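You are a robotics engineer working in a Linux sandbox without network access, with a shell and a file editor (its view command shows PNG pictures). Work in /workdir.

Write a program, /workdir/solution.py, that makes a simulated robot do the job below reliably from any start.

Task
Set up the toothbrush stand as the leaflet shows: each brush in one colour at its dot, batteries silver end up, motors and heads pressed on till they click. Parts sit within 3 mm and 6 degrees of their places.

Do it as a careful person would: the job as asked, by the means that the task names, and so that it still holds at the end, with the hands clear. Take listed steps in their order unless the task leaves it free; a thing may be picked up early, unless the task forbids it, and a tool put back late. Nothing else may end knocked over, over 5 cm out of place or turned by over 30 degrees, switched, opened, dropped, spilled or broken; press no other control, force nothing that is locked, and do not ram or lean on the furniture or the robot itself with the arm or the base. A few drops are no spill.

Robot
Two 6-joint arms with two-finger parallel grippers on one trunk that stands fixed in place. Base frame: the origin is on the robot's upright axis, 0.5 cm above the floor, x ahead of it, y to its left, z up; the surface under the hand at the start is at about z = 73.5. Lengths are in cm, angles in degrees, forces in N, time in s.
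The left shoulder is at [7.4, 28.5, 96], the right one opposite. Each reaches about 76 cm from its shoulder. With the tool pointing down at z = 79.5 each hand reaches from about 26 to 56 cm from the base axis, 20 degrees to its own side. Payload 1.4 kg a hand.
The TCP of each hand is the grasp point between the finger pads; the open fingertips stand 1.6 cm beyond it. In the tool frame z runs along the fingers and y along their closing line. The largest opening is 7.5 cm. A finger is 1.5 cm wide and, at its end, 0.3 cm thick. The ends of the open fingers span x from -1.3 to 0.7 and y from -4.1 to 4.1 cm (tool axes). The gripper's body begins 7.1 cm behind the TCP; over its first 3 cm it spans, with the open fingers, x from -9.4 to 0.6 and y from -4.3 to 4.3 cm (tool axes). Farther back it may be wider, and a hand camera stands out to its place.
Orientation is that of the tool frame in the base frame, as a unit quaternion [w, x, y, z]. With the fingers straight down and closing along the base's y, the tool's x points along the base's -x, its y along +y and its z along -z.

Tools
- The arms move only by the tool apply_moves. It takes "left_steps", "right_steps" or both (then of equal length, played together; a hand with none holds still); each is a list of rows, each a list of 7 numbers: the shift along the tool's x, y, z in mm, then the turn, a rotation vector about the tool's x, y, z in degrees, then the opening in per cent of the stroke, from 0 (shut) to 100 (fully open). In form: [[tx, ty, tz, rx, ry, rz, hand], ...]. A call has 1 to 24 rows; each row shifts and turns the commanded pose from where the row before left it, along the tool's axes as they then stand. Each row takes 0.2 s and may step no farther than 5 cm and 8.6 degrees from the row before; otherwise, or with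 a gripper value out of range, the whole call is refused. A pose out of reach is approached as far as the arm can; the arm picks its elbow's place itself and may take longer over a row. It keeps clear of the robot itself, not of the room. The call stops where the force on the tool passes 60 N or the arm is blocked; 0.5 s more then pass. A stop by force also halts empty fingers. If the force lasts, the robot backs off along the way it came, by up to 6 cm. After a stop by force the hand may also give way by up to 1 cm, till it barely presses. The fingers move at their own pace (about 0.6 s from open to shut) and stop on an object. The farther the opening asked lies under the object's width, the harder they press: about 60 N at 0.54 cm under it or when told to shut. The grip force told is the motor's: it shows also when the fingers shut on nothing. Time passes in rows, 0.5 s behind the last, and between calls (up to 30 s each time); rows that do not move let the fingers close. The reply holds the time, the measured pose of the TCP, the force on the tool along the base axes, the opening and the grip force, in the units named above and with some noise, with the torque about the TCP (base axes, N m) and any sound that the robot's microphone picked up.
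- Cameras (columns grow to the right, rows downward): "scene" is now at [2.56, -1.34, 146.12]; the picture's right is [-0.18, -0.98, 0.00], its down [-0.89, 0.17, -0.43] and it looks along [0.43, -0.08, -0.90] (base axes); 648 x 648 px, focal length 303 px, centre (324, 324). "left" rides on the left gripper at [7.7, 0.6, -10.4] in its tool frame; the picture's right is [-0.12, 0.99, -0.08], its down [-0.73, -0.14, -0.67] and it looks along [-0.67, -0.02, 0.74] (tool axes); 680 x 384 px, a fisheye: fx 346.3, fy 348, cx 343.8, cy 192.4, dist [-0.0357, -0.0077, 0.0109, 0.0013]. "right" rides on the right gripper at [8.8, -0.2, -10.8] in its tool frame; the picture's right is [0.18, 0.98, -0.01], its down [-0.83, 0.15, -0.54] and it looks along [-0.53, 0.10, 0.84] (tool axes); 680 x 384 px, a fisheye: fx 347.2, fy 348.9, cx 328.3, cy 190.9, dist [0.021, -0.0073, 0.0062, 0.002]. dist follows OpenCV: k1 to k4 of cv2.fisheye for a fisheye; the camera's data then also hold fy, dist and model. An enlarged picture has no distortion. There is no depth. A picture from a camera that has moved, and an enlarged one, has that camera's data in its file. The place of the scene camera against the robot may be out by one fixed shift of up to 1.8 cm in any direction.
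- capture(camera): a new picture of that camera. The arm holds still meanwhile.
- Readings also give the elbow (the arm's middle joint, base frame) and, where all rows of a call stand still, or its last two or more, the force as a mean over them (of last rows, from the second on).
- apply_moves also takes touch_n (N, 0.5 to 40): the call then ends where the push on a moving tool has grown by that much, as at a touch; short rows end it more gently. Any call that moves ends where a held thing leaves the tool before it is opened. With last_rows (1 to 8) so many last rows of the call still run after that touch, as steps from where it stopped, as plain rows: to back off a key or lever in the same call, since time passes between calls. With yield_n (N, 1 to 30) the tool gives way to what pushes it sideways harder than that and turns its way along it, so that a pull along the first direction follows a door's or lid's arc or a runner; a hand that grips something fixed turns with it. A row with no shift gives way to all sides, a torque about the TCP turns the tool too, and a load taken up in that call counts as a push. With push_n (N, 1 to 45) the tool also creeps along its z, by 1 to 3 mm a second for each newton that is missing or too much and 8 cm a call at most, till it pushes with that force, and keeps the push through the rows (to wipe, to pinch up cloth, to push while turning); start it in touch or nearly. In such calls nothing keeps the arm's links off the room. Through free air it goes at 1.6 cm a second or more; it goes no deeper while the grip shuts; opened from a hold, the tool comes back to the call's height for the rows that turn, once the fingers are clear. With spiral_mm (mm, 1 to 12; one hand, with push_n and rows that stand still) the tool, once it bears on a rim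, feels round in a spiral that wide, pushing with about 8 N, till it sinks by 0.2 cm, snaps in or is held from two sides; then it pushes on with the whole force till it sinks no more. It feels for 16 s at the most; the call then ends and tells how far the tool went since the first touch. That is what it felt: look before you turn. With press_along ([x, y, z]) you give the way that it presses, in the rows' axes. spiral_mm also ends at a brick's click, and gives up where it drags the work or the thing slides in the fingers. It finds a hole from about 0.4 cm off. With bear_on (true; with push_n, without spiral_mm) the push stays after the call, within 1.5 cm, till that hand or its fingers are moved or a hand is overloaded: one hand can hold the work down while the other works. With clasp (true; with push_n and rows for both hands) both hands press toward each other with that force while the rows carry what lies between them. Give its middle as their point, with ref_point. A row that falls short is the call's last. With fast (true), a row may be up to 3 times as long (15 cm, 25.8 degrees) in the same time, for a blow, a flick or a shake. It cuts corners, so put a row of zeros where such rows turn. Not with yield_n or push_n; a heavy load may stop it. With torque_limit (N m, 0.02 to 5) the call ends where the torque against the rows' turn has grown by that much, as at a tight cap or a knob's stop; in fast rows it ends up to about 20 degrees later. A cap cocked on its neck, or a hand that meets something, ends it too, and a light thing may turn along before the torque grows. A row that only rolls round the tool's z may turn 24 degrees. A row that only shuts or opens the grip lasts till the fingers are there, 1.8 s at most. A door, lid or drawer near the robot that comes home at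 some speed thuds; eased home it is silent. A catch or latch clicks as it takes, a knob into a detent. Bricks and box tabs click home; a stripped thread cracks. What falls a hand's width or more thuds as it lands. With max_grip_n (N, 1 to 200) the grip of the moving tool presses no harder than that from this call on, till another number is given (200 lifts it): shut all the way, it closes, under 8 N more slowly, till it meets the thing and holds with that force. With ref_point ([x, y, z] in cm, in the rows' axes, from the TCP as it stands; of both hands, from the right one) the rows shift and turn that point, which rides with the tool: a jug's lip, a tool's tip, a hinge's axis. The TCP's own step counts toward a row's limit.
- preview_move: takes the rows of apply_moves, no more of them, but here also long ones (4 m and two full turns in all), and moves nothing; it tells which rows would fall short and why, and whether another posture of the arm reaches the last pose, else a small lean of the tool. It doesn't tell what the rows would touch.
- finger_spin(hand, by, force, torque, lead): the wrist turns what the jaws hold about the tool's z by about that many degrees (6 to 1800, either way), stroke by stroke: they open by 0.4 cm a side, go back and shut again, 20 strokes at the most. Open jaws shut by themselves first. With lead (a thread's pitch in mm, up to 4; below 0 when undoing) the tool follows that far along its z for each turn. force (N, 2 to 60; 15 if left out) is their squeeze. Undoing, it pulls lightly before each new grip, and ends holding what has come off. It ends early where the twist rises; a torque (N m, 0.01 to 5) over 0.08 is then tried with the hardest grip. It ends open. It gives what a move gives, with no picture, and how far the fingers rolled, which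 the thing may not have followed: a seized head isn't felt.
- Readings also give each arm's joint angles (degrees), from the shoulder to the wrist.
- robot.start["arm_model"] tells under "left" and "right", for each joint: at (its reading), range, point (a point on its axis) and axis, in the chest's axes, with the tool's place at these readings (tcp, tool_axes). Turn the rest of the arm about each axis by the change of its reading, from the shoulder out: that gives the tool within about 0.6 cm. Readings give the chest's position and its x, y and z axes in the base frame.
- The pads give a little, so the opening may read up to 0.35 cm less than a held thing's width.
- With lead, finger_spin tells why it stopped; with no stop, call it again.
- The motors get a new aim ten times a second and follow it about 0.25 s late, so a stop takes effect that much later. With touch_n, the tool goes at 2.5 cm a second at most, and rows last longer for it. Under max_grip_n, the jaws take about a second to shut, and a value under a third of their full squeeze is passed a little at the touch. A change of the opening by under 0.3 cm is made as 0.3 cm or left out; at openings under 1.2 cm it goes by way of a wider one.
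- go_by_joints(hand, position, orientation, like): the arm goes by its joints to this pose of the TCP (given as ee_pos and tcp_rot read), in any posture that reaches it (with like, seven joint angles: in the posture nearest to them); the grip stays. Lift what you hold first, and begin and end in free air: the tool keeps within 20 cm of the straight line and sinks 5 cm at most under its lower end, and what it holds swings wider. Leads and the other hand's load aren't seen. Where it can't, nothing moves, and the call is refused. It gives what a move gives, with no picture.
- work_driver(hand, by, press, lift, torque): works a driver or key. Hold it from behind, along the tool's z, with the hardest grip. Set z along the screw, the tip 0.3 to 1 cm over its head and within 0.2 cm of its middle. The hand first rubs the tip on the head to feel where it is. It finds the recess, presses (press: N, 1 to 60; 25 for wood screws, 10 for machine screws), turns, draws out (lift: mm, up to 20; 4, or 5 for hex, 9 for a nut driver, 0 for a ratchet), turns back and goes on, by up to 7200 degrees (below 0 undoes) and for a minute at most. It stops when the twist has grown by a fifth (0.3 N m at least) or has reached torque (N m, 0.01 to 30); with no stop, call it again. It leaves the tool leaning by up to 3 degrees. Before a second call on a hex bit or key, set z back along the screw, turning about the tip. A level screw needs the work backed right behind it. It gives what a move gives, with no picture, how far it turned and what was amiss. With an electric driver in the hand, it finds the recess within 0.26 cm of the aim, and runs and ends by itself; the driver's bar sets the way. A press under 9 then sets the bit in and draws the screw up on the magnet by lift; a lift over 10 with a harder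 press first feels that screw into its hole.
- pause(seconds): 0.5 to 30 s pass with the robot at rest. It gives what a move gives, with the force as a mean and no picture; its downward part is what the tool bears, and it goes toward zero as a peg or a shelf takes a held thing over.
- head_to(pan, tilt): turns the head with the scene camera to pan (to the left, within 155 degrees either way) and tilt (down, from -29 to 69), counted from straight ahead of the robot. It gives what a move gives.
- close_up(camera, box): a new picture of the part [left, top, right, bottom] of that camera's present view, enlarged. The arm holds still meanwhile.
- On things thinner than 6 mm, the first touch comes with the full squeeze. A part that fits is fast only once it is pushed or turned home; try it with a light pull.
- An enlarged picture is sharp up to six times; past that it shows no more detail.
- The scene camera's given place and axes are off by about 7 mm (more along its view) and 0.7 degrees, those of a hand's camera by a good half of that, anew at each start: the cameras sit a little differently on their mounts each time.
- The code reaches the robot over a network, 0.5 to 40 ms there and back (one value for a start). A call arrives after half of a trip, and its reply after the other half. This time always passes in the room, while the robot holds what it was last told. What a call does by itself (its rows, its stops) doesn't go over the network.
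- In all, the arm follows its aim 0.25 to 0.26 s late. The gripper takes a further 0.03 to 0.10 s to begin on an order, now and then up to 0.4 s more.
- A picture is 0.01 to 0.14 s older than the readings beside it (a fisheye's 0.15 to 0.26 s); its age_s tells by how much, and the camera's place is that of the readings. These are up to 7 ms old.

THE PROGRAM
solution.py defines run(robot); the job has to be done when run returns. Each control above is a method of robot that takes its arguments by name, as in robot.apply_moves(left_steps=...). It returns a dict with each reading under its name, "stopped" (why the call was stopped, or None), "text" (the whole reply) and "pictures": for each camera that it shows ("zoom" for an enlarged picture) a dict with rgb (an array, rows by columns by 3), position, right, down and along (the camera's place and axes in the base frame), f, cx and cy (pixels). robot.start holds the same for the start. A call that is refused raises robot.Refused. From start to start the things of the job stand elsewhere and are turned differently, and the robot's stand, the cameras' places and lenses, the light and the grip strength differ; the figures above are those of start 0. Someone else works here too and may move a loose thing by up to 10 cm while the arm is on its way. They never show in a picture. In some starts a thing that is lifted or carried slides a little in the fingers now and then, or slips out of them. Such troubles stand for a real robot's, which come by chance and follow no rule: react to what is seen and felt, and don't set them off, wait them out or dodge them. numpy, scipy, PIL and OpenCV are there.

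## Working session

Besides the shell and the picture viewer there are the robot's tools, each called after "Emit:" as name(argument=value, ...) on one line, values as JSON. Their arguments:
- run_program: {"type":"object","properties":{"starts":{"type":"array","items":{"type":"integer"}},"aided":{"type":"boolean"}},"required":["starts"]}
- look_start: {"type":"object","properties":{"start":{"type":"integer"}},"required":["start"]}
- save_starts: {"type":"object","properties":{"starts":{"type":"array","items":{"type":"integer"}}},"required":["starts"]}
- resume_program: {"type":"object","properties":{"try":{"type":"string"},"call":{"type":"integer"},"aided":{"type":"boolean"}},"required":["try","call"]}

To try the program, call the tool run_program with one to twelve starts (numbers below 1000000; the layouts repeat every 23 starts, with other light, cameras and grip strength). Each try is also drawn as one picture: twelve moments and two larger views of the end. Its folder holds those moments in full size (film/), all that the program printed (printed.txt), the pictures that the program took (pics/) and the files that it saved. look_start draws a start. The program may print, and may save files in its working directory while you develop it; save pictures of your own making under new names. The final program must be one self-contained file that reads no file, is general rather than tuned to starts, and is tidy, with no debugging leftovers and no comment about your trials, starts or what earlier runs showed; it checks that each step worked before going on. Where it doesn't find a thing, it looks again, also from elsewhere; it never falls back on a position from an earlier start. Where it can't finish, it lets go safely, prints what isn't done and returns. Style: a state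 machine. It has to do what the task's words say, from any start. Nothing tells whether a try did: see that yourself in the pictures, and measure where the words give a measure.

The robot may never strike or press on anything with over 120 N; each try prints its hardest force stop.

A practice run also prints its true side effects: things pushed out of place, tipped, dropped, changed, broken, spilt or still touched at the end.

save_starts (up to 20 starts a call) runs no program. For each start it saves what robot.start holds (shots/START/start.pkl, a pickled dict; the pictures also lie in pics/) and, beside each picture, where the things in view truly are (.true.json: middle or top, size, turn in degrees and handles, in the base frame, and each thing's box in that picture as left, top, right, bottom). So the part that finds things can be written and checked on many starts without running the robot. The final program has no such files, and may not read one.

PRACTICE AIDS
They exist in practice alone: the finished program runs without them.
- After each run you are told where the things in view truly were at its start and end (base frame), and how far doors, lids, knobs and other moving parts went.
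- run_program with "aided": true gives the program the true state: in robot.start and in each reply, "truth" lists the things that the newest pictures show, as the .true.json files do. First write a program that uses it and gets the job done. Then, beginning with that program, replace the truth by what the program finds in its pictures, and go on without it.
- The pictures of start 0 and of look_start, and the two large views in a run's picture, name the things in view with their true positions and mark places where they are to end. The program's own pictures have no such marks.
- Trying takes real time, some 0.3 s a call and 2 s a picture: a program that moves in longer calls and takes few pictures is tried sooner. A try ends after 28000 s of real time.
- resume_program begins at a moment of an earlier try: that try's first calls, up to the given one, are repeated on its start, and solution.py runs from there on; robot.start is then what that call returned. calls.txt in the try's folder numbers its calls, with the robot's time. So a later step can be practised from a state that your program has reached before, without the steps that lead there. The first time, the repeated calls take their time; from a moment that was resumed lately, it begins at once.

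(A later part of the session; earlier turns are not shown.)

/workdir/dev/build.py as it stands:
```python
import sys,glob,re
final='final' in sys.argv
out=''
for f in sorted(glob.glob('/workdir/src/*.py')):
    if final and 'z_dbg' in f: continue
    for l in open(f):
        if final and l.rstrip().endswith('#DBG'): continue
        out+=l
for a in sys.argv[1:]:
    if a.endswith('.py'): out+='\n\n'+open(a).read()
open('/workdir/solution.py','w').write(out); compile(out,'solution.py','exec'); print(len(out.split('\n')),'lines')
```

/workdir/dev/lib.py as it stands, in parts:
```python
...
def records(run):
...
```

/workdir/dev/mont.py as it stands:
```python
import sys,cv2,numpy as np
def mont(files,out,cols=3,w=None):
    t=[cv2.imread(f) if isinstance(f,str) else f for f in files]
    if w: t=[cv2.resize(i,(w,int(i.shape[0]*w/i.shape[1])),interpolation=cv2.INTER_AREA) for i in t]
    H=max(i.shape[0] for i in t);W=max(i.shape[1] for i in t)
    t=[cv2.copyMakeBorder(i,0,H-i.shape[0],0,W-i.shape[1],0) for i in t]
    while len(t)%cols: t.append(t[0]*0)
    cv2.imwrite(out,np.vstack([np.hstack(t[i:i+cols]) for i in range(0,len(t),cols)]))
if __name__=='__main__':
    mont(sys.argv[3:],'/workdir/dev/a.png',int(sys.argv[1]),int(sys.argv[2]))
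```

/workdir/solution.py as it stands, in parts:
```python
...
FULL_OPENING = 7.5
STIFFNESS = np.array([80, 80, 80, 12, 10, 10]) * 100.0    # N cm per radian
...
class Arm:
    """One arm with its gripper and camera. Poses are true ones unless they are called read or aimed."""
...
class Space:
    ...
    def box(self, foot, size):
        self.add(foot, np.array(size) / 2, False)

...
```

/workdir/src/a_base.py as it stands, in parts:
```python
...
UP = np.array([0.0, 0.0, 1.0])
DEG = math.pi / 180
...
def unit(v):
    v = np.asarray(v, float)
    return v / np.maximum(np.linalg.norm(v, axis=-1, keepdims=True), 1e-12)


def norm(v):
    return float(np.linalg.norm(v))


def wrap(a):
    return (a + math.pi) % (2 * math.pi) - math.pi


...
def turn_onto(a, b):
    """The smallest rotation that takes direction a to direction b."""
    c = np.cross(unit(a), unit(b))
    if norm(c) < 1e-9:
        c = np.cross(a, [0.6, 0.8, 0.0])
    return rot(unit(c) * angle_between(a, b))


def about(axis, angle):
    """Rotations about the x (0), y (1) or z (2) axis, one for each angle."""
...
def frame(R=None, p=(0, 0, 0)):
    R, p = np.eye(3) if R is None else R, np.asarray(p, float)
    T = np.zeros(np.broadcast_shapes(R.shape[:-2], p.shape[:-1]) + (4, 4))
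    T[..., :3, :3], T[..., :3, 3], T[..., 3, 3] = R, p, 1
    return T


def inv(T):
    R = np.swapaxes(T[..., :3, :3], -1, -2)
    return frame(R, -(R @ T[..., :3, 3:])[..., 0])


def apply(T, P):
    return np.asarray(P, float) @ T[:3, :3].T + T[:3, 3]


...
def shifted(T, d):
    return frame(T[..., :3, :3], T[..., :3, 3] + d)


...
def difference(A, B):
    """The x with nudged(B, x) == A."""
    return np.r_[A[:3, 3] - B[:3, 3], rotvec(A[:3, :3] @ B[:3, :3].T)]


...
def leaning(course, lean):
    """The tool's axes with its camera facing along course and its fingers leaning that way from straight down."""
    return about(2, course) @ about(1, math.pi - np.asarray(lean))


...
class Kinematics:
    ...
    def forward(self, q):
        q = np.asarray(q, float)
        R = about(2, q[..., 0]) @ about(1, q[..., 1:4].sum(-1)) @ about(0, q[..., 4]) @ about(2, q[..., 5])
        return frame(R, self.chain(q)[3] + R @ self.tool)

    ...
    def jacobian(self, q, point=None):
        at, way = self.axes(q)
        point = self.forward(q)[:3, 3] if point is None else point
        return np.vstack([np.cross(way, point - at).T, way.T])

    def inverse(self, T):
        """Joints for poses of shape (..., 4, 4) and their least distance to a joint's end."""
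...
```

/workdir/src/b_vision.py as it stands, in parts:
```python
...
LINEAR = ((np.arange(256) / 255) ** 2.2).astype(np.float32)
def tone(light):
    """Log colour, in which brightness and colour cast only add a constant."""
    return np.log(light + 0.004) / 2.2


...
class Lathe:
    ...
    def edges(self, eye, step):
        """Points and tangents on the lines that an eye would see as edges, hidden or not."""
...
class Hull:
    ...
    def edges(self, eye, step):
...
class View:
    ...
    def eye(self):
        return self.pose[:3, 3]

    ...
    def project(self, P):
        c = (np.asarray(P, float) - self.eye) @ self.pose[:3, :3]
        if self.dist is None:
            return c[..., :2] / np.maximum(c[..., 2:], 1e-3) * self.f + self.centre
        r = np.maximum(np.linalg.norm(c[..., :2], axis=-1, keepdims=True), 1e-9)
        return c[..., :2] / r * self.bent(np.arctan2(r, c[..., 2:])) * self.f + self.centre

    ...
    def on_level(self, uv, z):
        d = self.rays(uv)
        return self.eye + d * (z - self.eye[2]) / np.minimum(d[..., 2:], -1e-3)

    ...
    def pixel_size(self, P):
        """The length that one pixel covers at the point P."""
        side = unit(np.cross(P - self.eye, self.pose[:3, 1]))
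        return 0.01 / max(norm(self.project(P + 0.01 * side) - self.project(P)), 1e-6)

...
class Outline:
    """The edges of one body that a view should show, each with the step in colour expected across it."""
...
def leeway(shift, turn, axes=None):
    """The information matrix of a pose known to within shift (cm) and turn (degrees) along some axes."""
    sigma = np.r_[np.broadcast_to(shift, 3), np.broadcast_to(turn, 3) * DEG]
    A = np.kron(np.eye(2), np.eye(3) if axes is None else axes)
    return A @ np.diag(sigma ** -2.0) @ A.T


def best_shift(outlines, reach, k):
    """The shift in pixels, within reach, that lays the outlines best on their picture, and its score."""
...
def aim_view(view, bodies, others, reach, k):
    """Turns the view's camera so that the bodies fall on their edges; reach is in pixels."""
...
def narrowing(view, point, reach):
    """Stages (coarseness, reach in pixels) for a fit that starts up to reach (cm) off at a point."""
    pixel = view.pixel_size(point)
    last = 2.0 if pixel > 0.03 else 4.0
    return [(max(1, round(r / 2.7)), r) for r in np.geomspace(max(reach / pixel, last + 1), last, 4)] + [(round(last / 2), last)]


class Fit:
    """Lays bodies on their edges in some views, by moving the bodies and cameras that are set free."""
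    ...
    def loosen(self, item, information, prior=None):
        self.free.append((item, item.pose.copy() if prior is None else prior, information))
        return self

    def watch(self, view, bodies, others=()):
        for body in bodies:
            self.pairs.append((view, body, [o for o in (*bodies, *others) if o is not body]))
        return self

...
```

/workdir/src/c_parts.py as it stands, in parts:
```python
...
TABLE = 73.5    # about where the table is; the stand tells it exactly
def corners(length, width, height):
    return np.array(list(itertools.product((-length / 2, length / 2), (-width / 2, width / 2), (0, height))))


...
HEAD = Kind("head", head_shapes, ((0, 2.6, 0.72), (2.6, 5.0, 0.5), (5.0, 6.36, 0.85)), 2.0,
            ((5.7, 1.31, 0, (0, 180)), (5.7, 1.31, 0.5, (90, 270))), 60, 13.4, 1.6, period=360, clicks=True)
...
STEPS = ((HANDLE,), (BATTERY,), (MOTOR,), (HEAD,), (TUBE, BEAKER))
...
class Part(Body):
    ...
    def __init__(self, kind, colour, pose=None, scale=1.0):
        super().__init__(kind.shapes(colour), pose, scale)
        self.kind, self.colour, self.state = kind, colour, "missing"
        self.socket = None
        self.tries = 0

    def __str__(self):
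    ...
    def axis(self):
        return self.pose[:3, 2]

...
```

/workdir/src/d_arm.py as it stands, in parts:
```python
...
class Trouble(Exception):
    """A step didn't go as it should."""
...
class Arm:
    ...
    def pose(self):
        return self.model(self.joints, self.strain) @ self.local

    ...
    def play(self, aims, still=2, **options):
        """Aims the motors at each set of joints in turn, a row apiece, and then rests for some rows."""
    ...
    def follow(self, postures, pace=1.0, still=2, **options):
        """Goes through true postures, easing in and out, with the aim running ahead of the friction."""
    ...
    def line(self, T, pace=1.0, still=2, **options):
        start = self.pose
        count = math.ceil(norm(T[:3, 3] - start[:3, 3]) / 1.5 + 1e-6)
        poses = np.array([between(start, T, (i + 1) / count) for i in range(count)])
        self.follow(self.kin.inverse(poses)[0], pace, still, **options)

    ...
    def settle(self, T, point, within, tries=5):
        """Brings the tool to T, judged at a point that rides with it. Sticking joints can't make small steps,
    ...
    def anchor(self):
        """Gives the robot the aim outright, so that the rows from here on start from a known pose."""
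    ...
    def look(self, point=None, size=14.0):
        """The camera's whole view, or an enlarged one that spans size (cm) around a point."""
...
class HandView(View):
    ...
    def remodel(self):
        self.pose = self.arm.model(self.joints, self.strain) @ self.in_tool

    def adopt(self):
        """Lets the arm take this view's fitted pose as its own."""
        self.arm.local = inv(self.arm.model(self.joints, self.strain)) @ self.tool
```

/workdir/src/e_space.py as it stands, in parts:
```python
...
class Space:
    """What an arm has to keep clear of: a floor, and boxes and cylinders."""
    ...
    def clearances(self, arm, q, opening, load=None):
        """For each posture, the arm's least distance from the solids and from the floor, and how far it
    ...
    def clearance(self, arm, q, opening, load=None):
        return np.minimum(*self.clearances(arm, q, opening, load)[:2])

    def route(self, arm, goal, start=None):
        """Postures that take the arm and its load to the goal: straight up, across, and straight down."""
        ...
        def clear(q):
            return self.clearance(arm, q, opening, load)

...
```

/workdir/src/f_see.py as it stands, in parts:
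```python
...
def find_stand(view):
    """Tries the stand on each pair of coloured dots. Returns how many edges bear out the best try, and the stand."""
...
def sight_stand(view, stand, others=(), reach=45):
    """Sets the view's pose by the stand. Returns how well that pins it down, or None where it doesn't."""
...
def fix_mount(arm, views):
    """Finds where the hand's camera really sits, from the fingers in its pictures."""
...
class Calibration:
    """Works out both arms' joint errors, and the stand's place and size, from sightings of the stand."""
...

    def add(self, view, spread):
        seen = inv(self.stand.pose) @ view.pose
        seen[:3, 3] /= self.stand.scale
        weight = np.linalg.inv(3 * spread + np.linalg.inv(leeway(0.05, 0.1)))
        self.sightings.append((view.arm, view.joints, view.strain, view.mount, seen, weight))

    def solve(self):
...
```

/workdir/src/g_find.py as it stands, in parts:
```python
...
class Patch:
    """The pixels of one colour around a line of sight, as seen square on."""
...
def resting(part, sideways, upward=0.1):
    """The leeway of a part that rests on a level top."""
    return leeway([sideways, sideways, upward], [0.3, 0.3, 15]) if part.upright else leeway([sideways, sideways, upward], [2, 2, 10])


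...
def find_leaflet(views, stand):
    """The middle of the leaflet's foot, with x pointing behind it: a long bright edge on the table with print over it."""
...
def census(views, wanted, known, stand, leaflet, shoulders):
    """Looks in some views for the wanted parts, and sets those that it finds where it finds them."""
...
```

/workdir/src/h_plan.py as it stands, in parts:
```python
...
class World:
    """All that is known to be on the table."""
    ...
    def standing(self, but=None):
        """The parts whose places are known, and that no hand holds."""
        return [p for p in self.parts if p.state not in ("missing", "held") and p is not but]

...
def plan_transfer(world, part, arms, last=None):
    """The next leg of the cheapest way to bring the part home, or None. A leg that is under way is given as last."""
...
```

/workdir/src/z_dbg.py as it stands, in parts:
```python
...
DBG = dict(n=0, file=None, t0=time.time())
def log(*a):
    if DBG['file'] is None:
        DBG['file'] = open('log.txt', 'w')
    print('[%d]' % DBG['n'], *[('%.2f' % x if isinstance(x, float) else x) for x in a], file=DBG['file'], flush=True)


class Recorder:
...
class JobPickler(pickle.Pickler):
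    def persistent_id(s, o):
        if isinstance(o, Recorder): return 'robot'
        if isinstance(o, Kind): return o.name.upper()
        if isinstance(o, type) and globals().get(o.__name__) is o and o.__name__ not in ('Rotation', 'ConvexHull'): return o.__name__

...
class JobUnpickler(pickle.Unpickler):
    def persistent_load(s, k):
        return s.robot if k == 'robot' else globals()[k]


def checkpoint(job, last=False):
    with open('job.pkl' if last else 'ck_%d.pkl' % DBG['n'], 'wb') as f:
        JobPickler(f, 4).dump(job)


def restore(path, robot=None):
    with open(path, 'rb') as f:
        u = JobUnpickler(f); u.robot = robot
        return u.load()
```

```bash
cd /workdir && cat > src/i_track.py <<'EOF'


# ------------------------------------------------ following parts close up

def best_fit(view, part, others, poses, information, reach, keep=2):
    """Fits the part from the most likely of some poses, and leaves it at the best fit. Returns its share of edges."""
    k = max(1, round(0.35 * reach / view.pixel_size(part.middle)))
    scores, fits = [], []
    for part.pose in poses:
        scores.append(best_shift([Outline(view, part, others, 2.0 * k, 0.8 * k)], k, k)[1] if len(poses) > keep else 0)
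    for i in np.argsort(scores)[-keep:]:
        part.pose = poses[i]
        fit = Fit().loosen(part, information(part)).watch(view, [part], others).solve(narrowing(view, part.middle, reach))
        fits.append((fit.share(part), part.pose))
    share, part.pose = max(fits, key=lambda found: found[0])
    return share


def colour_overlap(view, part, slack):
    return Patch(view, part.colour, part.point(part.kind.patch * UP), 2.1 * part.kind.length).lay(part, slack)


def track_loose(view, part, others, slack=12):
    """Fits a part that rests on the table to a view, near where it was. Tells whether it is there."""
    before, others = part.pose, [*view.screens, *others]
    overlap = colour_overlap(view, part, slack)
    turns = range(0, part.kind.period or 1, 12) if slack > 6 else [0]
    poses = [part.pose @ frame(about(2, wrap(a * DEG * 360 / (part.kind.period or 360)) * (part.kind.period or 360) / 360)) for a in turns]
    share = best_fit(view, part, others, poses, lambda p: resting(p, 0.5, 0.2), 0.4, 3)
    log('loose', part, overlap, share, difference(part.pose, before) / np.repeat([1, DEG], 3)); show(view, [part], others)  #DBG
    if overlap < 0.3 or share < 0.45:
        part.pose = before
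    return part.pose is not before


def pivoting(part, point, information):
    """The leeway of a part's pose, given that of its point."""
    A = np.eye(6)
    A[:3, 3:] = np.cross(np.eye(3), point - part.pose[:3, 3]).T
    return A.T @ information @ A


def track_held(view, pinch, others):
    """Finds how the part sits in the fingers of the hand that took the view. Tells whether it is there."""
    arm, tool, others = view.arm, view.tool, [*view.screens, *others]
    part, point = arm.held, apply(tool, pinch)

    def give(p):
        return pivoting(p, point, leeway([0.2, 0.06, 0.2], [1, 4, 1], tool[:3, :3]))

    share = best_fit(view, part, others, [tool @ arm.hold], give, 0.3)
    if share < 0.7:
        slips = [frame(about(1, a * DEG), pinch) @ frame(p=d * arm.hold[:3, 2] - pinch)
                 for a in range(-36, 37, 6) for d in np.arange(-2.4, 2.5, 0.4)]
        share = best_fit(view, part, others, [part.pose] + [tool @ slip @ arm.hold for slip in slips], give, 0.5, 6)
    hold = inv(tool) @ part.pose
    log('held', part, share, difference(hold, arm.hold) / np.repeat([1, DEG], 3)); show(view, [part], others)  #DBG
    if share > 0.4:
        arm.hold = hold
    part.pose = tool @ arm.hold
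    return share > 0.4


def track_stand(view, stand, mounted, others, reach):
    """Sets the pose of a hand's view, and of the hand, by the stand and the parts on it. Tells whether that worked."""
    given, bodies, others = view.pose, [stand, *mounted], [*view.screens, *others]
    middle = view.on_level(view.size / 2, stand.pose[2, 3] + 4)
    middle = view.eye + unit(middle - view.eye) * min(norm(middle - view.eye), 25)
    pixels = reach / view.pixel_size(middle)
    if reach > 0.4:
        aim_view(view, bodies, others, pixels, math.ceil(pixels / 10))
    fit = Fit().loosen(view, leeway(0.4 * reach, 1.0 * reach), given).watch(view, bodies, others)
    good, count = sum(fit.solve(narrowing(view, middle, min(reach, 0.5))).support.values())
    log('stand', good, count, difference(view.pose, given) / np.repeat([1, DEG], 3)); show(view, bodies, others)  #DBG
    if good < max(40, 0.4 * count):
        view.pose = given
        return False
    view.adopt()
    return True
EOF
cat > src/k_job.py <<'EOF'


# ----------------------------------------------------------------- the job

REST = (26, 32, 97, -80, 15)    # x, y, z, course and lean of the left hand; the right one mirrors it
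SWEEP = ((38, 9, 97, -58, 15), (40, 8, 101, -30, 22), (40, 8, 96, 60, 20), (28, 18, 101, 0, 5), (30, 30, 98, -10, 3),
         (40, 28, 98, 40, 22), (40, 28, 96, 75, 20), (40, 28, 96, 105, 20), REST)


def side_posture(arm, x, y, z, course, lean):
    return arm.kin.inverse(frame(leaning(arm.outward * course * DEG, lean * DEG), [x, arm.outward * y, z]))[0]


def outlooks(arm, point, reaches, leans, asides=(0,), tilt=28):
    """True postures from which the hand's camera has the point in the open part of its view."""
    course, lean, reach, aside = (g.ravel() for g in np.meshgrid(np.arange(-180, 180, 15), leans, reaches, asides))
    R = leaning(course * DEG, lean * DEG)
    ray = (about(1, -tilt * DEG) @ about(0, aside * DEG))[..., 2]
    T = frame(R, point - (R @ (arm.mount[:3, 3] + reach[:, None] * ray)[..., None])[..., 0])
    q, room = arm.kin.inverse(T)
    return q[(room > 3 * DEG) & (np.abs(q[:, 0]) < 110 * DEG)]


class State(Enum):
    SURVEY = auto()
    CALIBRATE = auto()
    FIND = auto()
    CHOOSE = auto()
    SEARCH = auto()
    APPROACH = auto()
    GRASP = auto()
    CARRY = auto()
    SET_DOWN = auto()
    INSERT = auto()
    PRESS = auto()
    RELEASE = auto()
    CHECK = auto()
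    RECOVER = auto()
    FINISH = auto()
    DONE = auto()


class Job:
    """The state machine: each state is a method that returns the next state."""

    def __init__(self, robot):
        self.robot, self.state = robot, State.SURVEY
        self.arms = [Arm(robot, side) for side in ("left", "right")]
        self.arms[0].other, self.arms[1].other = self.arms[::-1]
        self.views, self.world, self.leg, self.troubles = [], None, None, 0

    def run(self):
        while self.state is not State.DONE:
            trace(self)  #DBG
            try:
                self.state = getattr(self, self.state.name.lower())()
            except Trouble as trouble:
                print(f"{self.state.name.lower()}: {trouble}")
                log('TROUBLE', trouble)  #DBG
                self.troubles += 1
                self.state = State.RECOVER if self.troubles < 6 else State.DONE

    # What the states share.

    def travel(self, arm, goal, space=None):
        if np.abs(goal - arm.posture).max() > 1.5 * DEG:
            path = (space or self.world.space(arm.other)).route(arm, goal)
            if path is None:
                raise Trouble("no free way for the arm")
            arm.follow(path, 0.8 if arm.held else 1.0, 3)

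    def park(self, arm, space=None):
        self.travel(arm, side_posture(arm, *REST), space)

    def bodies(self, but=None):
        return [self.world.stand, *self.world.standing(but)]

    def sight(self, view, reach, but=None):
        """Lets a hand take its bearings from the stand."""
        mounted = [p for p in self.world.standing(but) if p.state != "loose"]
        others = [p for p in self.world.parts if p.state != "missing" and p not in mounted]
        return track_stand(view, self.world.stand, mounted, others, reach)

    def above(self, arm, T, height):
        """The posture as nearly that far above a pose as the arm can rise."""
        q, room = arm.kin.inverse(shifted(T, np.linspace(height, 0, 12)[:, None] * UP))
        return q[np.argmax(room > min(2.5 * DEG, room.max() - 1e-6))]

    def widest_gap(self, arm, T, leg):
        """The opening that leaves the fingers the most room, on their way down to a pose, from all things."""
        space = self.world.space(arm.other, but=leg.part)
        q = np.array([self.above(arm, T, h) for h in (0, 1.5, 3, HOVER)])
        gaps = np.minimum(leg.width + np.arange(0.8, 3.3, 0.4), FULL_OPENING)
        rooms = []
        for gap in gaps:
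            solids, floor, _ = space.clearances(arm, q, gap)
            rooms.append(min((gap - leg.width) / 2, solids.min() + 0.05 * gap, 3 * floor.min() + 0.4) + 0.01 * gap)
        return gaps[np.argmax(rooms)]

    # The states.

    def survey(self):
        for arm in self.arms:
            arm.follow([side_posture(arm, *REST)])
            arm.anchor()
        for arm in self.arms:
            for spot in SWEEP:
                arm.follow([side_posture(arm, *spot)], still=3)
                self.views.append(arm.look())
            fix_mount(arm, self.views[-len(SWEEP):])
        return State.CALIBRATE

    def calibrate(self):
        stand = max((find_stand(v) for v in self.views), key=lambda found: found[0])[1]
        calibration = Calibration(self.arms, stand)
        for reach in (45, 20):
            calibration.sightings.clear()
            for view in self.views:
                view.remodel()
                calibration.add(view, reach)
            calibration.solve()
        for arm in self.arms:
            space = Space(TABLE + 15, arm.other)
            space.box(frame(p=[63, 0, TABLE]), (22, 200, 30))
            for y in (-60, 60):
                space.box(frame(p=[30, y, TABLE]), (100, 20, 80))
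            q = outlooks(arm, stand.point(3 * UP), (26, 32, 38, 46, 56), range(-20, 56, 12), (-25, 0, 25))
            q = q[space.clearance(arm, q, FULL_OPENING) > 2]
            for _ in range(3 if len(q) else 0):
                used = [s[1] for s in calibration.sightings if s[0] is arm] + [arm.joints]
                novelty = np.linalg.norm((q[:, None] - used) * [2, 1.5, 1, 1, 1, 0.6], axis=2).min(1)
                self.travel(arm, q[novelty.argmax()], space)
                calibration.add(arm.look(stand.point(3 * UP), 36), 30)
            self.park(arm, space)
        calibration.solve()
        self.world = World(stand)
        return State.FIND

    def find(self):
        world = self.world
        for view in self.views:
            view.remodel()
        world.leaflet = find_leaflet(self.views, world.stand)
        census(self.views, world.parts, [], world.stand, world.leaflet, [arm.kin.base for arm in self.arms])
        world.holder = [p.middle for p in world.standing() if p.kind is HEAD and p.upright]
        world.marks = [p.middle[:2] for p in world.standing()] + list(world.stand.point(corners(30, 9.5, 0))[:, :2])
        checkpoint(self, True)  #DBG
        self.views = []
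        return State.CHOOSE

    def choose(self):
        world = self.world
        for step in STEPS:
            todo = [p for p in world.parts if p.kind in step and p.state != "home"]
            if not todo:
                continue
            begun = [p for p in todo if self.leg and p is self.leg.part]
            for part in begun + sorted(todo, key=lambda p: p.tries):
                leg = part.state != "missing" and plan_transfer(world, part, self.arms, self.leg)
                if leg:
                    self.leg = leg
                    log('leg', part, leg.arm.side, 'cost', leg.cost, 'g', math.atan2(-leg.grasp[2, 0], -leg.grasp[2, 2]) / DEG, leg.pinch, leg.socket, leg.goal[:3, 3])  #DBG
                    return State.CARRY if part.state == "held" else State.APPROACH
            return State.SEARCH
        return State.FINISH

    def search(self):
        return State.FINISH

    def approach(self):
        leg = self.leg
        arm, part = leg.arm, leg.part
        self.park(arm.other)
        if part.state == "loose":
            arm.local = np.eye(4)
        before = part.pose
        arm.gap = self.widest_gap(arm, part.pose @ leg.grasp, leg)
        self.travel(arm, self.above(arm, part.pose @ leg.grasp, HOVER + 2))
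        if part.state == "placed":
            self.sight(arm.look(part.middle, 24), 1.0)
        elif not track_loose(arm.look(part.middle, part.kind.length + 6), part, self.bodies(part)):
            part.state = "missing"
            return State.SEARCH
        moved = difference(part.pose, before)
        return State.CHOOSE if norm(moved[:3]) > 1.2 or norm(moved[3:]) > 12 * DEG else State.GRASP

    def grasp(self):
        leg = self.leg
        arm, part = leg.arm, leg.part
        grip = apply(leg.grasp, leg.pinch)
        for attempt in range(4):
            T = part.pose @ leg.grasp
            high = arm.kin.forward(self.above(arm, T, 3.5))
            arm.gap = self.widest_gap(arm, T, leg)
            arm.line(arm.kin.forward(self.above(arm, T, HOVER)), still=0)
            arm.settle(high, apply(high, leg.pinch), 0.15, 3)
            arm.line(T, 0.3, 3)
            view = arm.look(part.middle, part.kind.length + 4)
            if not (self.sight(view, 0.4) if part.state == "placed" else track_loose(view, part, self.bodies(part), 5)):
                part.state = "missing"
                raise Trouble(f"the {part} isn't between the fingers")
            seen = inv(arm.pose) @ part.pose
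            miss = apply(seen, grip) - leg.pinch
            log('grasp miss', miss, 'gap', arm.gap, 'by readings', difference(arm.pose, T) / np.repeat([1, DEG], 3))  #DBG
            if np.abs(miss).max() < 0.25 + 0.05 * attempt:
                break
        arm.grip(leg.width + 0.6)
        arm.grip(0, part.kind.squeeze)
        log('closed', arm.opening, leg.width, arm.reply[arm.side + '_grip_force'])  #DBG
        if not -0.7 < arm.opening - leg.width < 0.7:
            raise Trouble(f"the fingers didn't get the {part}")
        planned = inv(leg.grasp)
        R = turn_onto(planned[:3, 2], seen[:3, 2] * [1, 0, 1]) @ planned[:3, :3]
        arm.held, arm.hold = part, frame(R, apply(seen, grip) * [1, 0, 1] - R @ grip)
        mounted, part.state = part.state == "placed", "held"
        if mounted:
            return State.PRESS
        arm.follow([self.above(arm, arm.pose, h) for h in (1.5, 3)], 0.5, 0)
        return State.CARRY

    def carry(self):
        leg = self.leg
        arm, part = leg.arm, leg.part
        rise = 3.0 if leg.socket is None else part.kind.entry - part.kind.drop + 3.0
        self.travel(arm, self.above(arm, leg.goal @ inv(arm.hold), rise))
        if leg.socket is not None and not self.sight(arm.look(leg.goal[:3, 3], 30), 1.2):
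            raise Trouble("the stand isn't where it was")
        before = arm.hold
        if not track_held(arm.look(part.point(0.35 * part.kind.length * UP), part.kind.length + 3), leg.pinch, self.bodies()):
            raise Trouble(f"the {part} isn't in the fingers")
        if norm(difference(arm.hold, before)[3:]) > 8 * DEG:
            return State.CHOOSE
        return State.SET_DOWN if leg.socket is None else State.INSERT

    def set_down(self):
        arm = self.leg.arm
        arm.line(shifted(self.leg.goal, 1.5 * UP) @ inv(arm.hold), 0.5, 0)
        arm.line(shifted(self.leg.goal, -0.5 * UP) @ inv(arm.hold), 0.15, 3)
        log('set down', difference(arm.held.pose, self.leg.goal) / np.repeat([1, DEG], 3))  #DBG
        return State.RELEASE

    def insert(self):
        leg = self.leg
        arm, part, kind = leg.arm, leg.part, leg.part.kind
        home = frame(leg.goal[:3, :3], self.world.home(part, leg.socket)[:3, 3])
        mouth = shifted(home, part.scale * kind.entry * UP)
        for attempt in range(4):
            entry = arm.kin.inverse(mouth @ inv(arm.hold))[0]
            dip = np.eye(6)[1] / -arm.kin.jacobian(entry, mouth[:3, 3])[2, 1]
            poised = arm.kin.forward(entry - 0.6 * dip) @ arm.hold
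            arm.settle(poised @ inv(arm.hold), poised[:3, 3], 0.05)
            view = arm.look(mouth[:3, 3], kind.length + 4)
            self.sight(view, 0.3)
            if not track_held(view, leg.pinch, self.bodies()):
                raise Trouble(f"the {part} isn't in the fingers")
            miss = part.pose[:3, 3] - poised[:3, 3]
            log('poised', miss, 'tilt', part.axis[:2] / DEG)  #DBG
            if norm(miss[:2]) < 0.06 + 0.02 * attempt:
                break
        arm.heard = ""
        aim = arm.kin.inverse(arm.aim)[0]
        arm.play([aim + s * (0.9 + miss[2]) * dip for s in (0.33, 0.67, 1)], 1)
        log('dipped', part.pose[:3, 3] - mouth[:3, 3], arm.strain / DEG)  #DBG
        arm.line(shifted(home, (part.scale * kind.drop or -0.4) * UP) @ inv(arm.hold), 0.15, 3)
        log('sunk', part.pose[:3, 3] - home[:3, 3], 'tilt', part.axis[:2] / DEG, arm.strain / DEG, arm.force)  #DBG
        if part.pose[2, 3] > mouth[2, 3] - 0.3:
            raise Trouble(f"the {part} didn't go in")
        lever = arm.kin.jacobian(arm.posture, home[:3, 3])[2, 3:5]
        return State.PRESS if kind.clicks and norm(lever) < 9 else State.RELEASE

    def press(self):
        arm, part = self.leg.arm, self.leg.part
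        per_newton = -arm.kin.jacobian(arm.posture, part.pose[:3, 3])[2] / STIFFNESS
        rest, start = arm.joints, part.pose
        lead = arm.lead(per_newton) * [0, 1, 1, 0, 0, 0]
        for force in range(3, 50, 3):
            if "click" in arm.heard:
                break
            arm.play([rest + lead + force * per_newton], 2)
            log('press', force, difference(part.pose, start) / np.repeat([1, DEG], 3), arm.force, arm.opening)  #DBG
        part.clicked = "click" in arm.heard
        return State.RELEASE

    def release(self):
        leg = self.leg
        arm, part = leg.arm, leg.part
        strain = arm.strain
        arm.play([arm.joints + s * strain for s in (0.6, 0.3, 0)], 1)
        arm.held = None
        part.state, part.socket = "loose" if leg.socket is None else "placed", leg.socket
        arm.grip(self.widest_gap(arm, arm.pose, leg))
        arm.follow([self.above(arm, arm.pose, h) for h in np.linspace(1, HOVER + 1, 5)], 0.4, 3)
        return State.CHECK

    def check(self):
        leg = self.leg
        arm, part = leg.arm, leg.part
        if leg.socket is None:
            part.pose = leg.goal
            if not track_loose(arm.look(part.middle, part.kind.length + 6), part, self.bodies(part)):
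                part.state = "missing"
            return State.CHOOSE
        part.pose = home = frame(leg.goal[:3, :3], self.world.home(part, leg.socket)[:3, 3])
        view = arm.look(home[:3, 3], 18)
        self.sight(view, 0.6, but=part)
        poses = [shifted(home, h * UP) for h in np.arange(-0.6, part.kind.entry + 0.3, 0.3)]
        share = best_fit(view, part, [*view.screens, *self.bodies(part)], poses, lambda p: leeway([0.07, 0.07, 0.5], [1.5, 1.5, 8]), 0.3)
        off = difference(part.pose, home)
        log('check', part, share, off / np.repeat([1, DEG], 3)); show(view, [part], [*view.screens, *self.bodies(part)])  #DBG
        if share < 0.4:
            part.state = "missing"
        elif not part.kind.clicks or part.clicked or part.tries:
            part.state = "home"
        part.tries += 1
        return State.CHOOSE

    def recover(self):
        arm = self.leg.arm
        if not arm.held or arm.opening < 0.3:
            if arm.held:
                arm.held.state, arm.held = "missing", None
            arm.grip(self.leg.width + 1.5)
        arm.follow([self.above(arm, arm.pose, h) for h in (1.5, 3, HOVER)], 0.4)
        arm.anchor()
        return State.CHOOSE

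    def finish(self):
        for arm in self.arms:
            self.park(arm)
        left = [str(p) for p in self.world.parts if p.state != "home"]
        print("Not done: " + ", ".join(left) if left else "The stand is set up.")
        return State.DONE


def run(robot):
    return debug_run(robot)  #DBG
    Job(robot).run()
EOF
python3 - <<'EOF'
import re
p='/workdir/src/f_see.py'; s=open(p).read()
s=s.replace('''    def add(self, view, spread):
        seen = inv(self.stand.pose) @ view.pose
        seen[:3, 3] /= self.stand.scale
        weight = np.linalg.inv(3 * spread + np.linalg.inv(leeway(0.05, 0.1)))
        self.sightings.append((view.arm, view.joints, view.strain, view.mount, seen, weight))
''','''    def add(self, view, reach):
        spread = sight_stand(view, self.stand, reach=reach)
        if spread is not None:
            seen = inv(self.stand.pose) @ view.pose
            seen[:3, 3] /= self.stand.scale
            weight = np.linalg.inv(3 * spread + np.linalg.inv(leeway(0.05, 0.1)))
            self.sightings.append((view.arm, view.joints, view.strain, view.mount, seen, weight))
''')
open(p,'w').write(s)
p='/workdir/src/c_parts.py'; s=open(p).read()
s=s.replace('''        self.socket = None
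        self.tries = 0
''','''        self.socket, self.clicked, self.tries = None, False, 0
''')
open(p,'w').write(s)
p='/workdir/src/z_dbg.py'; s=open(p).read()
s+='''

RESUME = None
STOP = None


def show(view, bodies, others):
    import os
    os.makedirs('ov', exist_ok=True)
    im = view.__dict__.get('drawn')
    if im is None: im = view.rgb[:, :, ::-1].copy()
    for b in bodies:
        o = Outline(view, b, [x for x in (*bodies, *others) if x is not b], 7)
        for u in view.project(o.P): cv2.circle(im, tuple(int(x) for x in np.round(u * 16)), 18, (255, 0, 255) if len(bodies) == 1 else (0, 255, 255), -1, cv2.LINE_AA, 4)
    view.drawn = im
    cv2.imwrite('ov/%d.jpg' % DBG['n'], im)


def trace(job):
    t = max(a.reply['time_s'] for a in job.arms)
    log('==', job.state.name, job.leg.part if job.leg else '', 't=%.0f real=%.0f' % (t, time.time() - DBG['t0']))
    if job.world and not job.views: checkpoint(job)
    if STOP and STOP(job): raise Halt()


class Halt(BaseException): pass


def debug_run(robot):
    import traceback
    robot = Recorder(robot)
    job = restore(RESUME, robot) if RESUME else Job(robot)
    if RESUME: DBG['n'] = int(RESUME.split('ck_')[1].split('.')[0])
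    try: job.run()
    except Halt: log('HALT')
    except Exception: log(traceback.format_exc()); print(traceback.format_exc()[-400:])
'''
open(p,'w').write(s)
EOF
cat > dev/x.py <<'EOF'
STOP = lambda job: job.state is State.CHOOSE and sum(p.state=='home' for p in job.world.parts)>=4
EOF
python3 dev/build.py dev/x.py; df -h /workdir | tail -1; du -sh runs
```

```text
2220 lines
/dev/vda        252G  2.5G   79G   4% /
626M	runs
```

```bash
cd /workdir && python3 - <<'EOF'
p='/workdir/src/z_dbg.py'; s=open(p).read()
s=s.replace('''        if isinstance(o, Recorder): return 'robot'
''','''        if isinstance(o, Recorder): return 'robot'
        if s.light and isinstance(o, np.ndarray) and o.dtype == np.uint8: return o.shape
''')
s=s.replace('''        return s.robot if k == 'robot' else globals()[k]''','''        return np.zeros(k, np.uint8) if isinstance(k, tuple) else s.robot if k == 'robot' else globals()[k]''')
s=s.replace('''    with open('job.pkl' if last else 'ck_%d.pkl' % DBG['n'], 'wb') as f:
        JobPickler(f, 4).dump(job)''','''    import os
    os.makedirs('ck', exist_ok=True)
    name = 'job.pkl' if last else 'ck/ck_%d.pkl' % DBG['n']
    if last or not os.path.exists(name):
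        with open(name, 'wb') as f:
            p = JobPickler(f, 4); p.light = not last; p.dump(job)''')
open(p,'w').write(s)
EOF
python3 dev/build.py dev/x.py
```

```text
2225 lines
```

Emit:
run_program(starts=[6,10], aided=true)

```text
start 6: the program ran to its end; ended at 191 s after 85 calls; force stops 0; side effects: none; picture: runs/012_start6/film.png
truly, at the start (base frame, cm): toothbrush stand middle [44.9, 0.6, 75.6], turned -89.0 degrees; blue brush handle middle [46.1, 38.4, 77.2], turned -179.0 degrees; battery middle [56.5, -9.5, 76.0], turned 152.0 degrees; red brush handle middle [31.0, 11.6, 77.2], turned 131.0 degrees; battery middle [33.7, -37.1, 76.0], turned 107.0 degrees; green brush handle middle [46.6, 18.9, 77.2], turned -134.0 degrees; battery middle [61.2, -15.6, 76.0], turned -111.0 degrees; yellow rinsing beaker middle [55.6, -0.2, 77.9], turned -4.0 degrees; teal toothpaste tube middle [45.0, -37.4, 79.4], turned -35.0 degrees; blue brush motor middle [60.2, 25.5, 74.8], turned -174.0 degrees; blue brush head middle [54.8, -29.5, 77.5], turned -99.0 degrees; red brush motor middle [45.0, 29.5, 74.8], turned -150.0 degrees; red brush head middle [54.5, -26.1, 77.5], turned -99.0 degrees; green brush motor middle [60.7, 37.0, 74.8], turned -102.0 degrees; green brush head middle [55.8, -32.2, 77.5], turned -95.0 degrees; spares holder middle [53.7, -29.8, 74.6], turned -84.0 degrees
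truly, at the end (base frame, cm): toothbrush stand middle [44.9, 0.6, 75.6], turned -89.0 degrees; blue brush handle middle [46.1, 38.4, 77.2], turned -179.0 degrees; battery middle [56.5, -9.5, 76.0], turned 152.0 degrees; red brush handle middle [31.0, 11.6, 77.2], turned 131.0 degrees; battery middle [33.7, -37.1, 76.0], turned 107.0 degrees; green brush handle middle [46.6, 18.9, 77.2], turned -134.0 degrees; battery middle [61.2, -15.6, 76.0], turned -111.0 degrees; yellow rinsing beaker middle [55.6, -0.2, 77.9], turned -4.0 degrees; teal toothpaste tube middle [45.0, -37.4, 79.4], turned -35.0 degrees; blue brush motor middle [60.2, 25.5, 74.8], turned -174.0 degrees; blue brush head middle [54.8, -29.5, 77.5], turned -99.0 degrees; red brush motor middle [45.0, 29.5, 74.8], turned -150.0 degrees; red brush head middle [54.5, -26.1, 77.5], turned -99.0 degrees; green brush motor middle [60.7, 37.0, 74.8], turned -102.0 degrees; green brush head middle [55.8, -32.2, 77.5], turned -95.0 degrees; spares holder middle [53.7, -29.8, 74.6], turned -84.0 degrees
grasp: the blue handle isn't between the fingers
grasp: the red handle isn't between the fingers
grasp: the green handle isn't between the fingers
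Not done: blue handle, blue motor, blue head, red handle, red motor, red head, green handle, green motor, green head, battery, battery, battery, tube, beaker

start 10: the program ran to its end; ended at 222 s after 105 calls; force stops 0; side effects: brushes red handle is still touched; picture: runs/012_start10/film.png
truly, at the start (base frame, cm): toothbrush stand middle [39.2, 10.1, 75.1], turned -85.0 degrees; blue brush handle middle [26.8, 37.9, 76.5], turned 23.0 degrees; battery middle [45.5, -30.7, 75.5], turned 51.0 degrees; red brush handle middle [54.4, 42.9, 76.5], turned -155.0 degrees; battery middle [42.9, -35.4, 75.5], turned 43.0 degrees; green brush handle middle [52.3, 3.8, 76.5], turned -76.0 degrees; battery middle [62.8, -25.2, 75.5], turned -41.0 degrees; yellow rinsing beaker middle [25.4, -3.3, 77.2], turned 4.0 degrees; teal toothpaste tube middle [33.9, -18.7, 78.6], turned -173.0 degrees; blue brush motor middle [37.5, 30.5, 74.4], turned -88.0 degrees; blue brush head middle [53.3, -16.3, 76.9], turned -109.0 degrees; red brush motor middle [51.3, 14.8, 74.4], turned 73.0 degrees; red brush head middle [51.9, -20.3, 76.9], turned -109.0 degrees; green brush motor middle [45.8, 44.2, 76.5], turned -102.0 degrees; green brush head middle [54.7, -12.2, 76.9], turned -109.0 degrees; toothbrush leaflet middle [71.0, 10.1, 87.5], turned -88.0 degrees
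truly, at the end (base frame, cm): toothbrush stand middle [39.2, 10.1, 75.1], turned -85.0 degrees; blue brush handle middle [26.8, 37.9, 76.5], turned 23.0 degrees; battery middle [45.5, -30.7, 75.5], turned 51.0 degrees; red brush handle middle [39.6, 8.9, 83.6], turned 88.0 degrees; battery middle [42.9, -35.4, 75.5], turned 43.0 degrees; green brush handle middle [52.3, 3.8, 76.5], turned -76.0 degrees; battery middle [62.8, -25.2, 75.5], turned -41.0 degrees; yellow rinsing beaker middle [25.4, -3.3, 77.2], turned 4.0 degrees; teal toothpaste tube middle [33.9, -18.7, 78.6], turned -173.0 degrees; blue brush motor middle [37.5, 30.5, 74.4], turned -88.0 degrees; blue brush head middle [53.3, -16.3, 76.9], turned -109.0 degrees; red brush motor middle [51.3, 14.8, 74.4], turned 73.0 degrees; red brush head middle [51.9, -20.3, 76.9], turned -109.0 degrees; green brush motor middle [45.8, 44.2, 76.5], turned -102.0 degrees; green brush head middle [54.7, -12.2, 76.9], turned -109.0 degrees; spares holder middle [50.8, -15.4, 74.2], turned -109.0 degrees
grasp: the blue handle isn't between the fingers
carry: the red handle isn't in the fingers
carry: the red handle isn't in the fingers
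carry: the red handle isn't in the fingers
insert: the red handle isn't in the fingers
carry: the red handle isn't in the fingers
```

```bash
cd /workdir && grep -v "sight\|census" runs/012_start10/log.txt | cut -c1-200 | head -70; ls runs/012_start10/ov; python3 dev/mont.py 4 384 $(ls runs/012_start10/ov/*.jpg | sort -t/ -k4 -n | head -8)
```

```text
[0] == SURVEY  t=0 real=0
[23] mount left [0.86 0.86 0.88 0.81 0.81 0.85 0.88 0.88 0.58] [ 0.12  0.49 -0.06 -0.17 -0.01  0.08]
[42] mount right [0.97 0.99 0.99 0.93 0.93 1.   0.99 0.56 0.86] [ 0.05  0.29  0.2  -0.12 -0.06  0.05]
[42] == CALIBRATE  t=75 real=46
[42] calibration 9 [39.02 10.12 73.24] -84.52 0.933 sd [0.38 0.31 0.31 0.34 0.44] [-0.05  0.23 -0.17  1.38 -1.43 -1.63] [ 0.07  0.32 -0.19  0.45 -0.76 -1.48]
[42] calibration 9 [39.04 10.11 73.21] -84.52 0.933 sd [0.38 0.31 0.31 0.34 0.44] [-0.03  0.24 -0.17  1.36 -1.42 -1.6 ] [ 0.05  0.31 -0.2   0.46 -0.74 -1.49]
[57] calibration 15 [38.88 10.14 73.27] -84.50 0.931 sd [0.34 0.3  0.27 0.29 0.21] [-0.08  0.2  -0.14  1.52 -1.41 -1.64] [ 0.13  0.31 -0.17  0.59 -0.86 -1.44]
[57] == FIND  t=118 real=74
[57] leaflet 0.48 (array([60.88, 10.6 ]), 2.5)
[57] == CHOOSE  t=118 real=107
[57] leg blue handle left cost 1.00 g 5.00 [-0.3  0.   0.7] 0 [38.66 14.61 74.76]
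[57] == APPROACH blue handle t=118 real=107
[60] loose blue handle 0.83 0.52 [ 0.15 -0.21  0.32 -0.01 -0.18  0.72]
[60] == GRASP blue handle t=156 real=121
[62] settle left [-0.01 -0.11 -0.07] [-0.18  0.12  0.11 -0.09  0.07 -0.15]
[64] loose blue handle 0.88 0.42 [ 0.01 -0.   -0.01 -0.04 -0.09 -0.58]
[64] TROUBLE the blue handle isn't between the fingers
[64] == RECOVER blue handle t=161 real=124
[67] == CHOOSE blue handle t=166 real=126
[67] leg red handle left cost 1.04 g 10.00 [-0.3  0.   0.7] 1 [39.17  9.24 74.76]
[67] == APPROACH red handle t=166 real=126
[69] loose red handle 0.94 0.54 [-0.41 -0.33  0.5  -0.05 -0.17  0.99]
[69] == GRASP red handle t=169 real=129
[71] settle left [0.09 0.06 0.22] [ 0.03 -0.42  0.28 -0.32  0.02 -0.03]
[73] loose red handle 0.93 0.47 [-0.01 -0.05 -0.    0.07 -0.09  0.76]
[73] grasp miss [0.19 0.13 0.2 ] gap 5.71 by readings [ 0.12  0.06  0.23  0.37 -0.43 -0.06]
[75] closed 2.41 2.51 27.60
[76] == CARRY red handle t=179 real=135
[79] stand 680 858 [ 0.04 -0.07 -0.14 -0.    0.18  0.06]
[80] held red handle 0.34 [-0.12  0.03 -0.61  0.35 -1.99  0.01]
[80] TROUBLE the red handle isn't in the fingers
[80] == RECOVER red handle t=186 real=144
[82] == CHOOSE red handle t=190 real=147
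[82] leg red handle left cost 0.41 g 10.34 [-0.3  0.   0.7] 1 [39.17  9.24 74.76]
[82] == CARRY red handle t=190 real=147
[84] stand 670 843 [ 0.01  0.05  0.02 -0.09 -0.05 -0.05]
[85] held red handle 0.36 [-0.65  0.01 -0.52  0.27 -6.34 -0.1 ]
[85] TROUBLE the red handle isn't in the fingers
[85] == RECOVER red handle t=192 real=152
[87] == CHOOSE red handle t=196 real=155
[87] leg red handle left cost 0.41 g 10.34 [-0.3  0.   0.7] 1 [39.17  9.24 74.76]
[87] == CARRY red handle t=196 real=155
[89] stand 686 836 [-0.01  0.01 -0.   -0.05 -0.07  0.  ]
[90] held red handle 0.35 [-0.68  0.02 -0.47  0.32 -6.46 -0.12]
[90] TROUBLE the red handle isn't in the fingers
[90] == RECOVER red handle t=198 real=160
[92] == CHOOSE red handle t=202 real=164
[92] leg red handle left cost 0.41 g 10.34 [-0.3  0.   0.7] 1 [39.17  9.24 74.76]
[92] == CARRY red handle t=202 real=164
[94] stand 685 839 [ 0.02 -0.02  0.02  0.08  0.05  0.03]
[95] held red handle 0.44 [-0.16  0.03 -0.36  0.18 -0.33  0.  ]
[95] == INSERT red handle t=204 real=169
[96] settle left [-0.02  0.19 -0.06] [ 0.19 -0.2   0.49 -0.32  0.   -0.06]
[97] settle left [-0.05 -0.03 -0.04] [-0.1  -0.05  0.16 -0.15 -0.02  0.02]
[98] settle left [ 0.04  0.12 -0.13] [ 0.1   0.3  -0.15  0.09 -0.03  0.2 ]
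[99] settle left [ 0.01 -0.01  0.02] [-0.15  0.14 -0.28  0.27 -0.21  0.11]
[100] stand 916 1134 [ 0.02 -0.06 -0.02  0.03  0.07 -0.06]
[100] held red handle 0.26 [ -1.29  -0.07   0.24   1.47 -15.35  -0.13]
[100] TROUBLE the red handle isn't in the fingers
[100] == RECOVER red handle t=216 real=180
[102] == CHOOSE red handle t=220 real=183
[102] leg red handle left cost 0.54 g 10.01 [-0.3  0.   0.7] 1 [39.17  9.24 74.76]
[102] == CARRY red handle t=220 real=183
[104] stand 691 843 [-0.04  0.06 -0.01 -0.08 -0.11 -0.06]
[105] held red handle 0.27 [ -1.67  -0.08  -0.33   0.99 -18.69  -0.02]
[105] TROUBLE the red handle isn't in the fingers
100.jpg
104.jpg
105.jpg
60.jpg
64.jpg
69.jpg
73.jpg
79.jpg
80.jpg
84.jpg
85.jpg
89.jpg
90.jpg
94.jpg
95.jpg
```

View /workdir/dev/a.png

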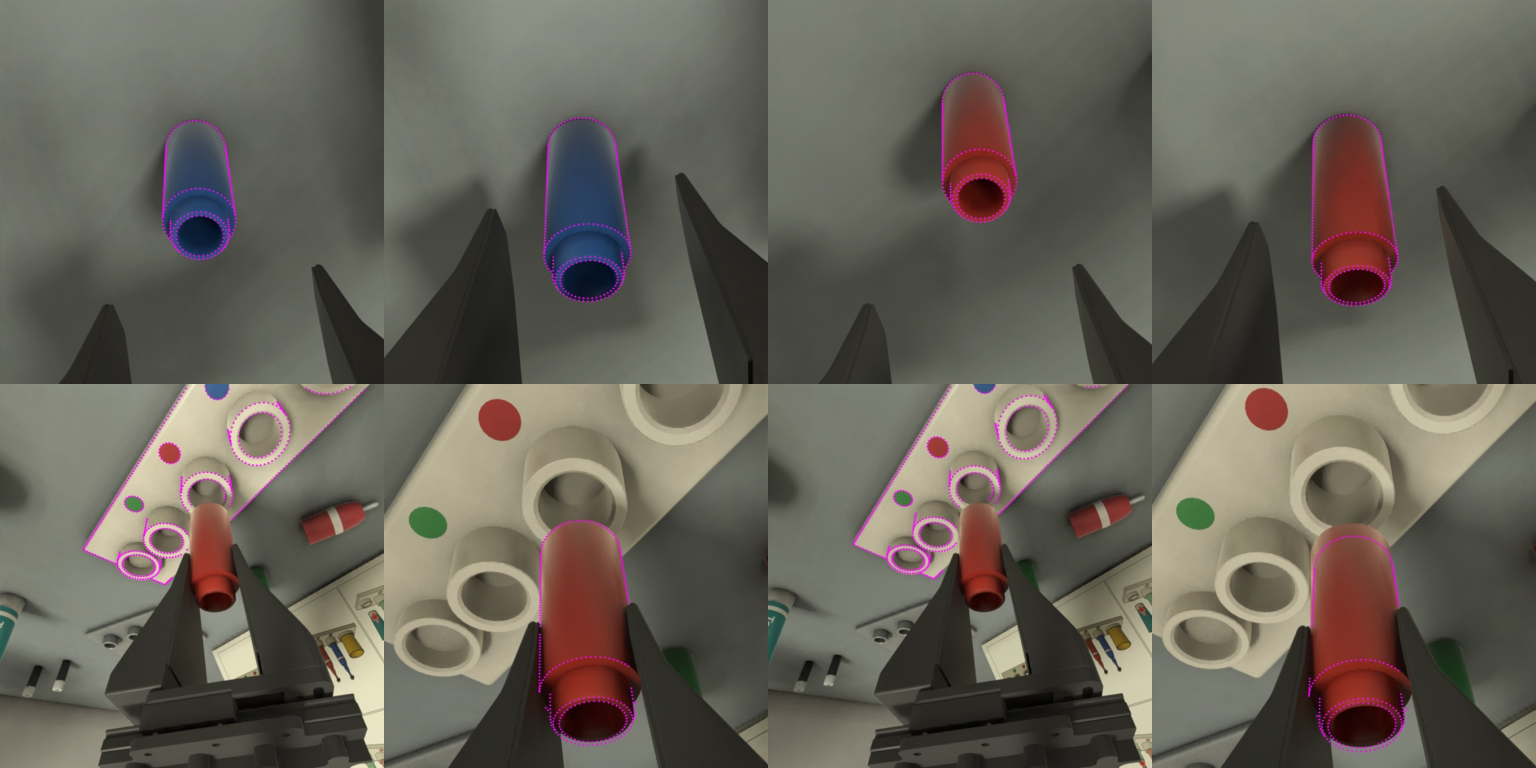

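```bash
cd /workdir && cat > dev/t30.py <<'EOF'
exec(open('/workdir/dev/lib.py').read())
L={e['n']:e for e in records('runs/012_start10')}
print([t for t in L[80]['r']['truth'] if 'red brush handle' in t['name']])
ims=[]
for n in (64,80):
    im=cv2.imread(L[n]['file']); print(im.shape)
    t=tone(cv2.GaussianBlur(LINEAR[im],(0,0),1.2))
    g=np.sqrt((cv2.Sobel(t,-1,1,0)**2+cv2.Sobel(t,-1,0,1)**2).sum(2))/8
    G=np.uint8(np.clip(g/0.03,0,1)**.7*255)
    h=im.shape[0]; sl=np.s_[int(h*.27):int(h*.97),int(h*.35):int(h*.70)]
    ims+=[im[sl],cv2.cvtColor(G,cv2.COLOR_GRAY2BGR)[sl]]
cv2.imwrite('dev/a.png',cv2.resize(np.hstack(ims),None,fx=1.5,fy=1.5))
EOF
python3 dev/t30.py
```

```text
[{'name': 'red brush handle', 'centre': [39.6, 9.1, 83.1], 'size': [2.6, 2.6, 6.8], 'yaw': 89.0, 'tilt': 1, 'foot_top_z': [79.7, 86.5]}]
(680, 680, 3)
(680, 680, 3)
```

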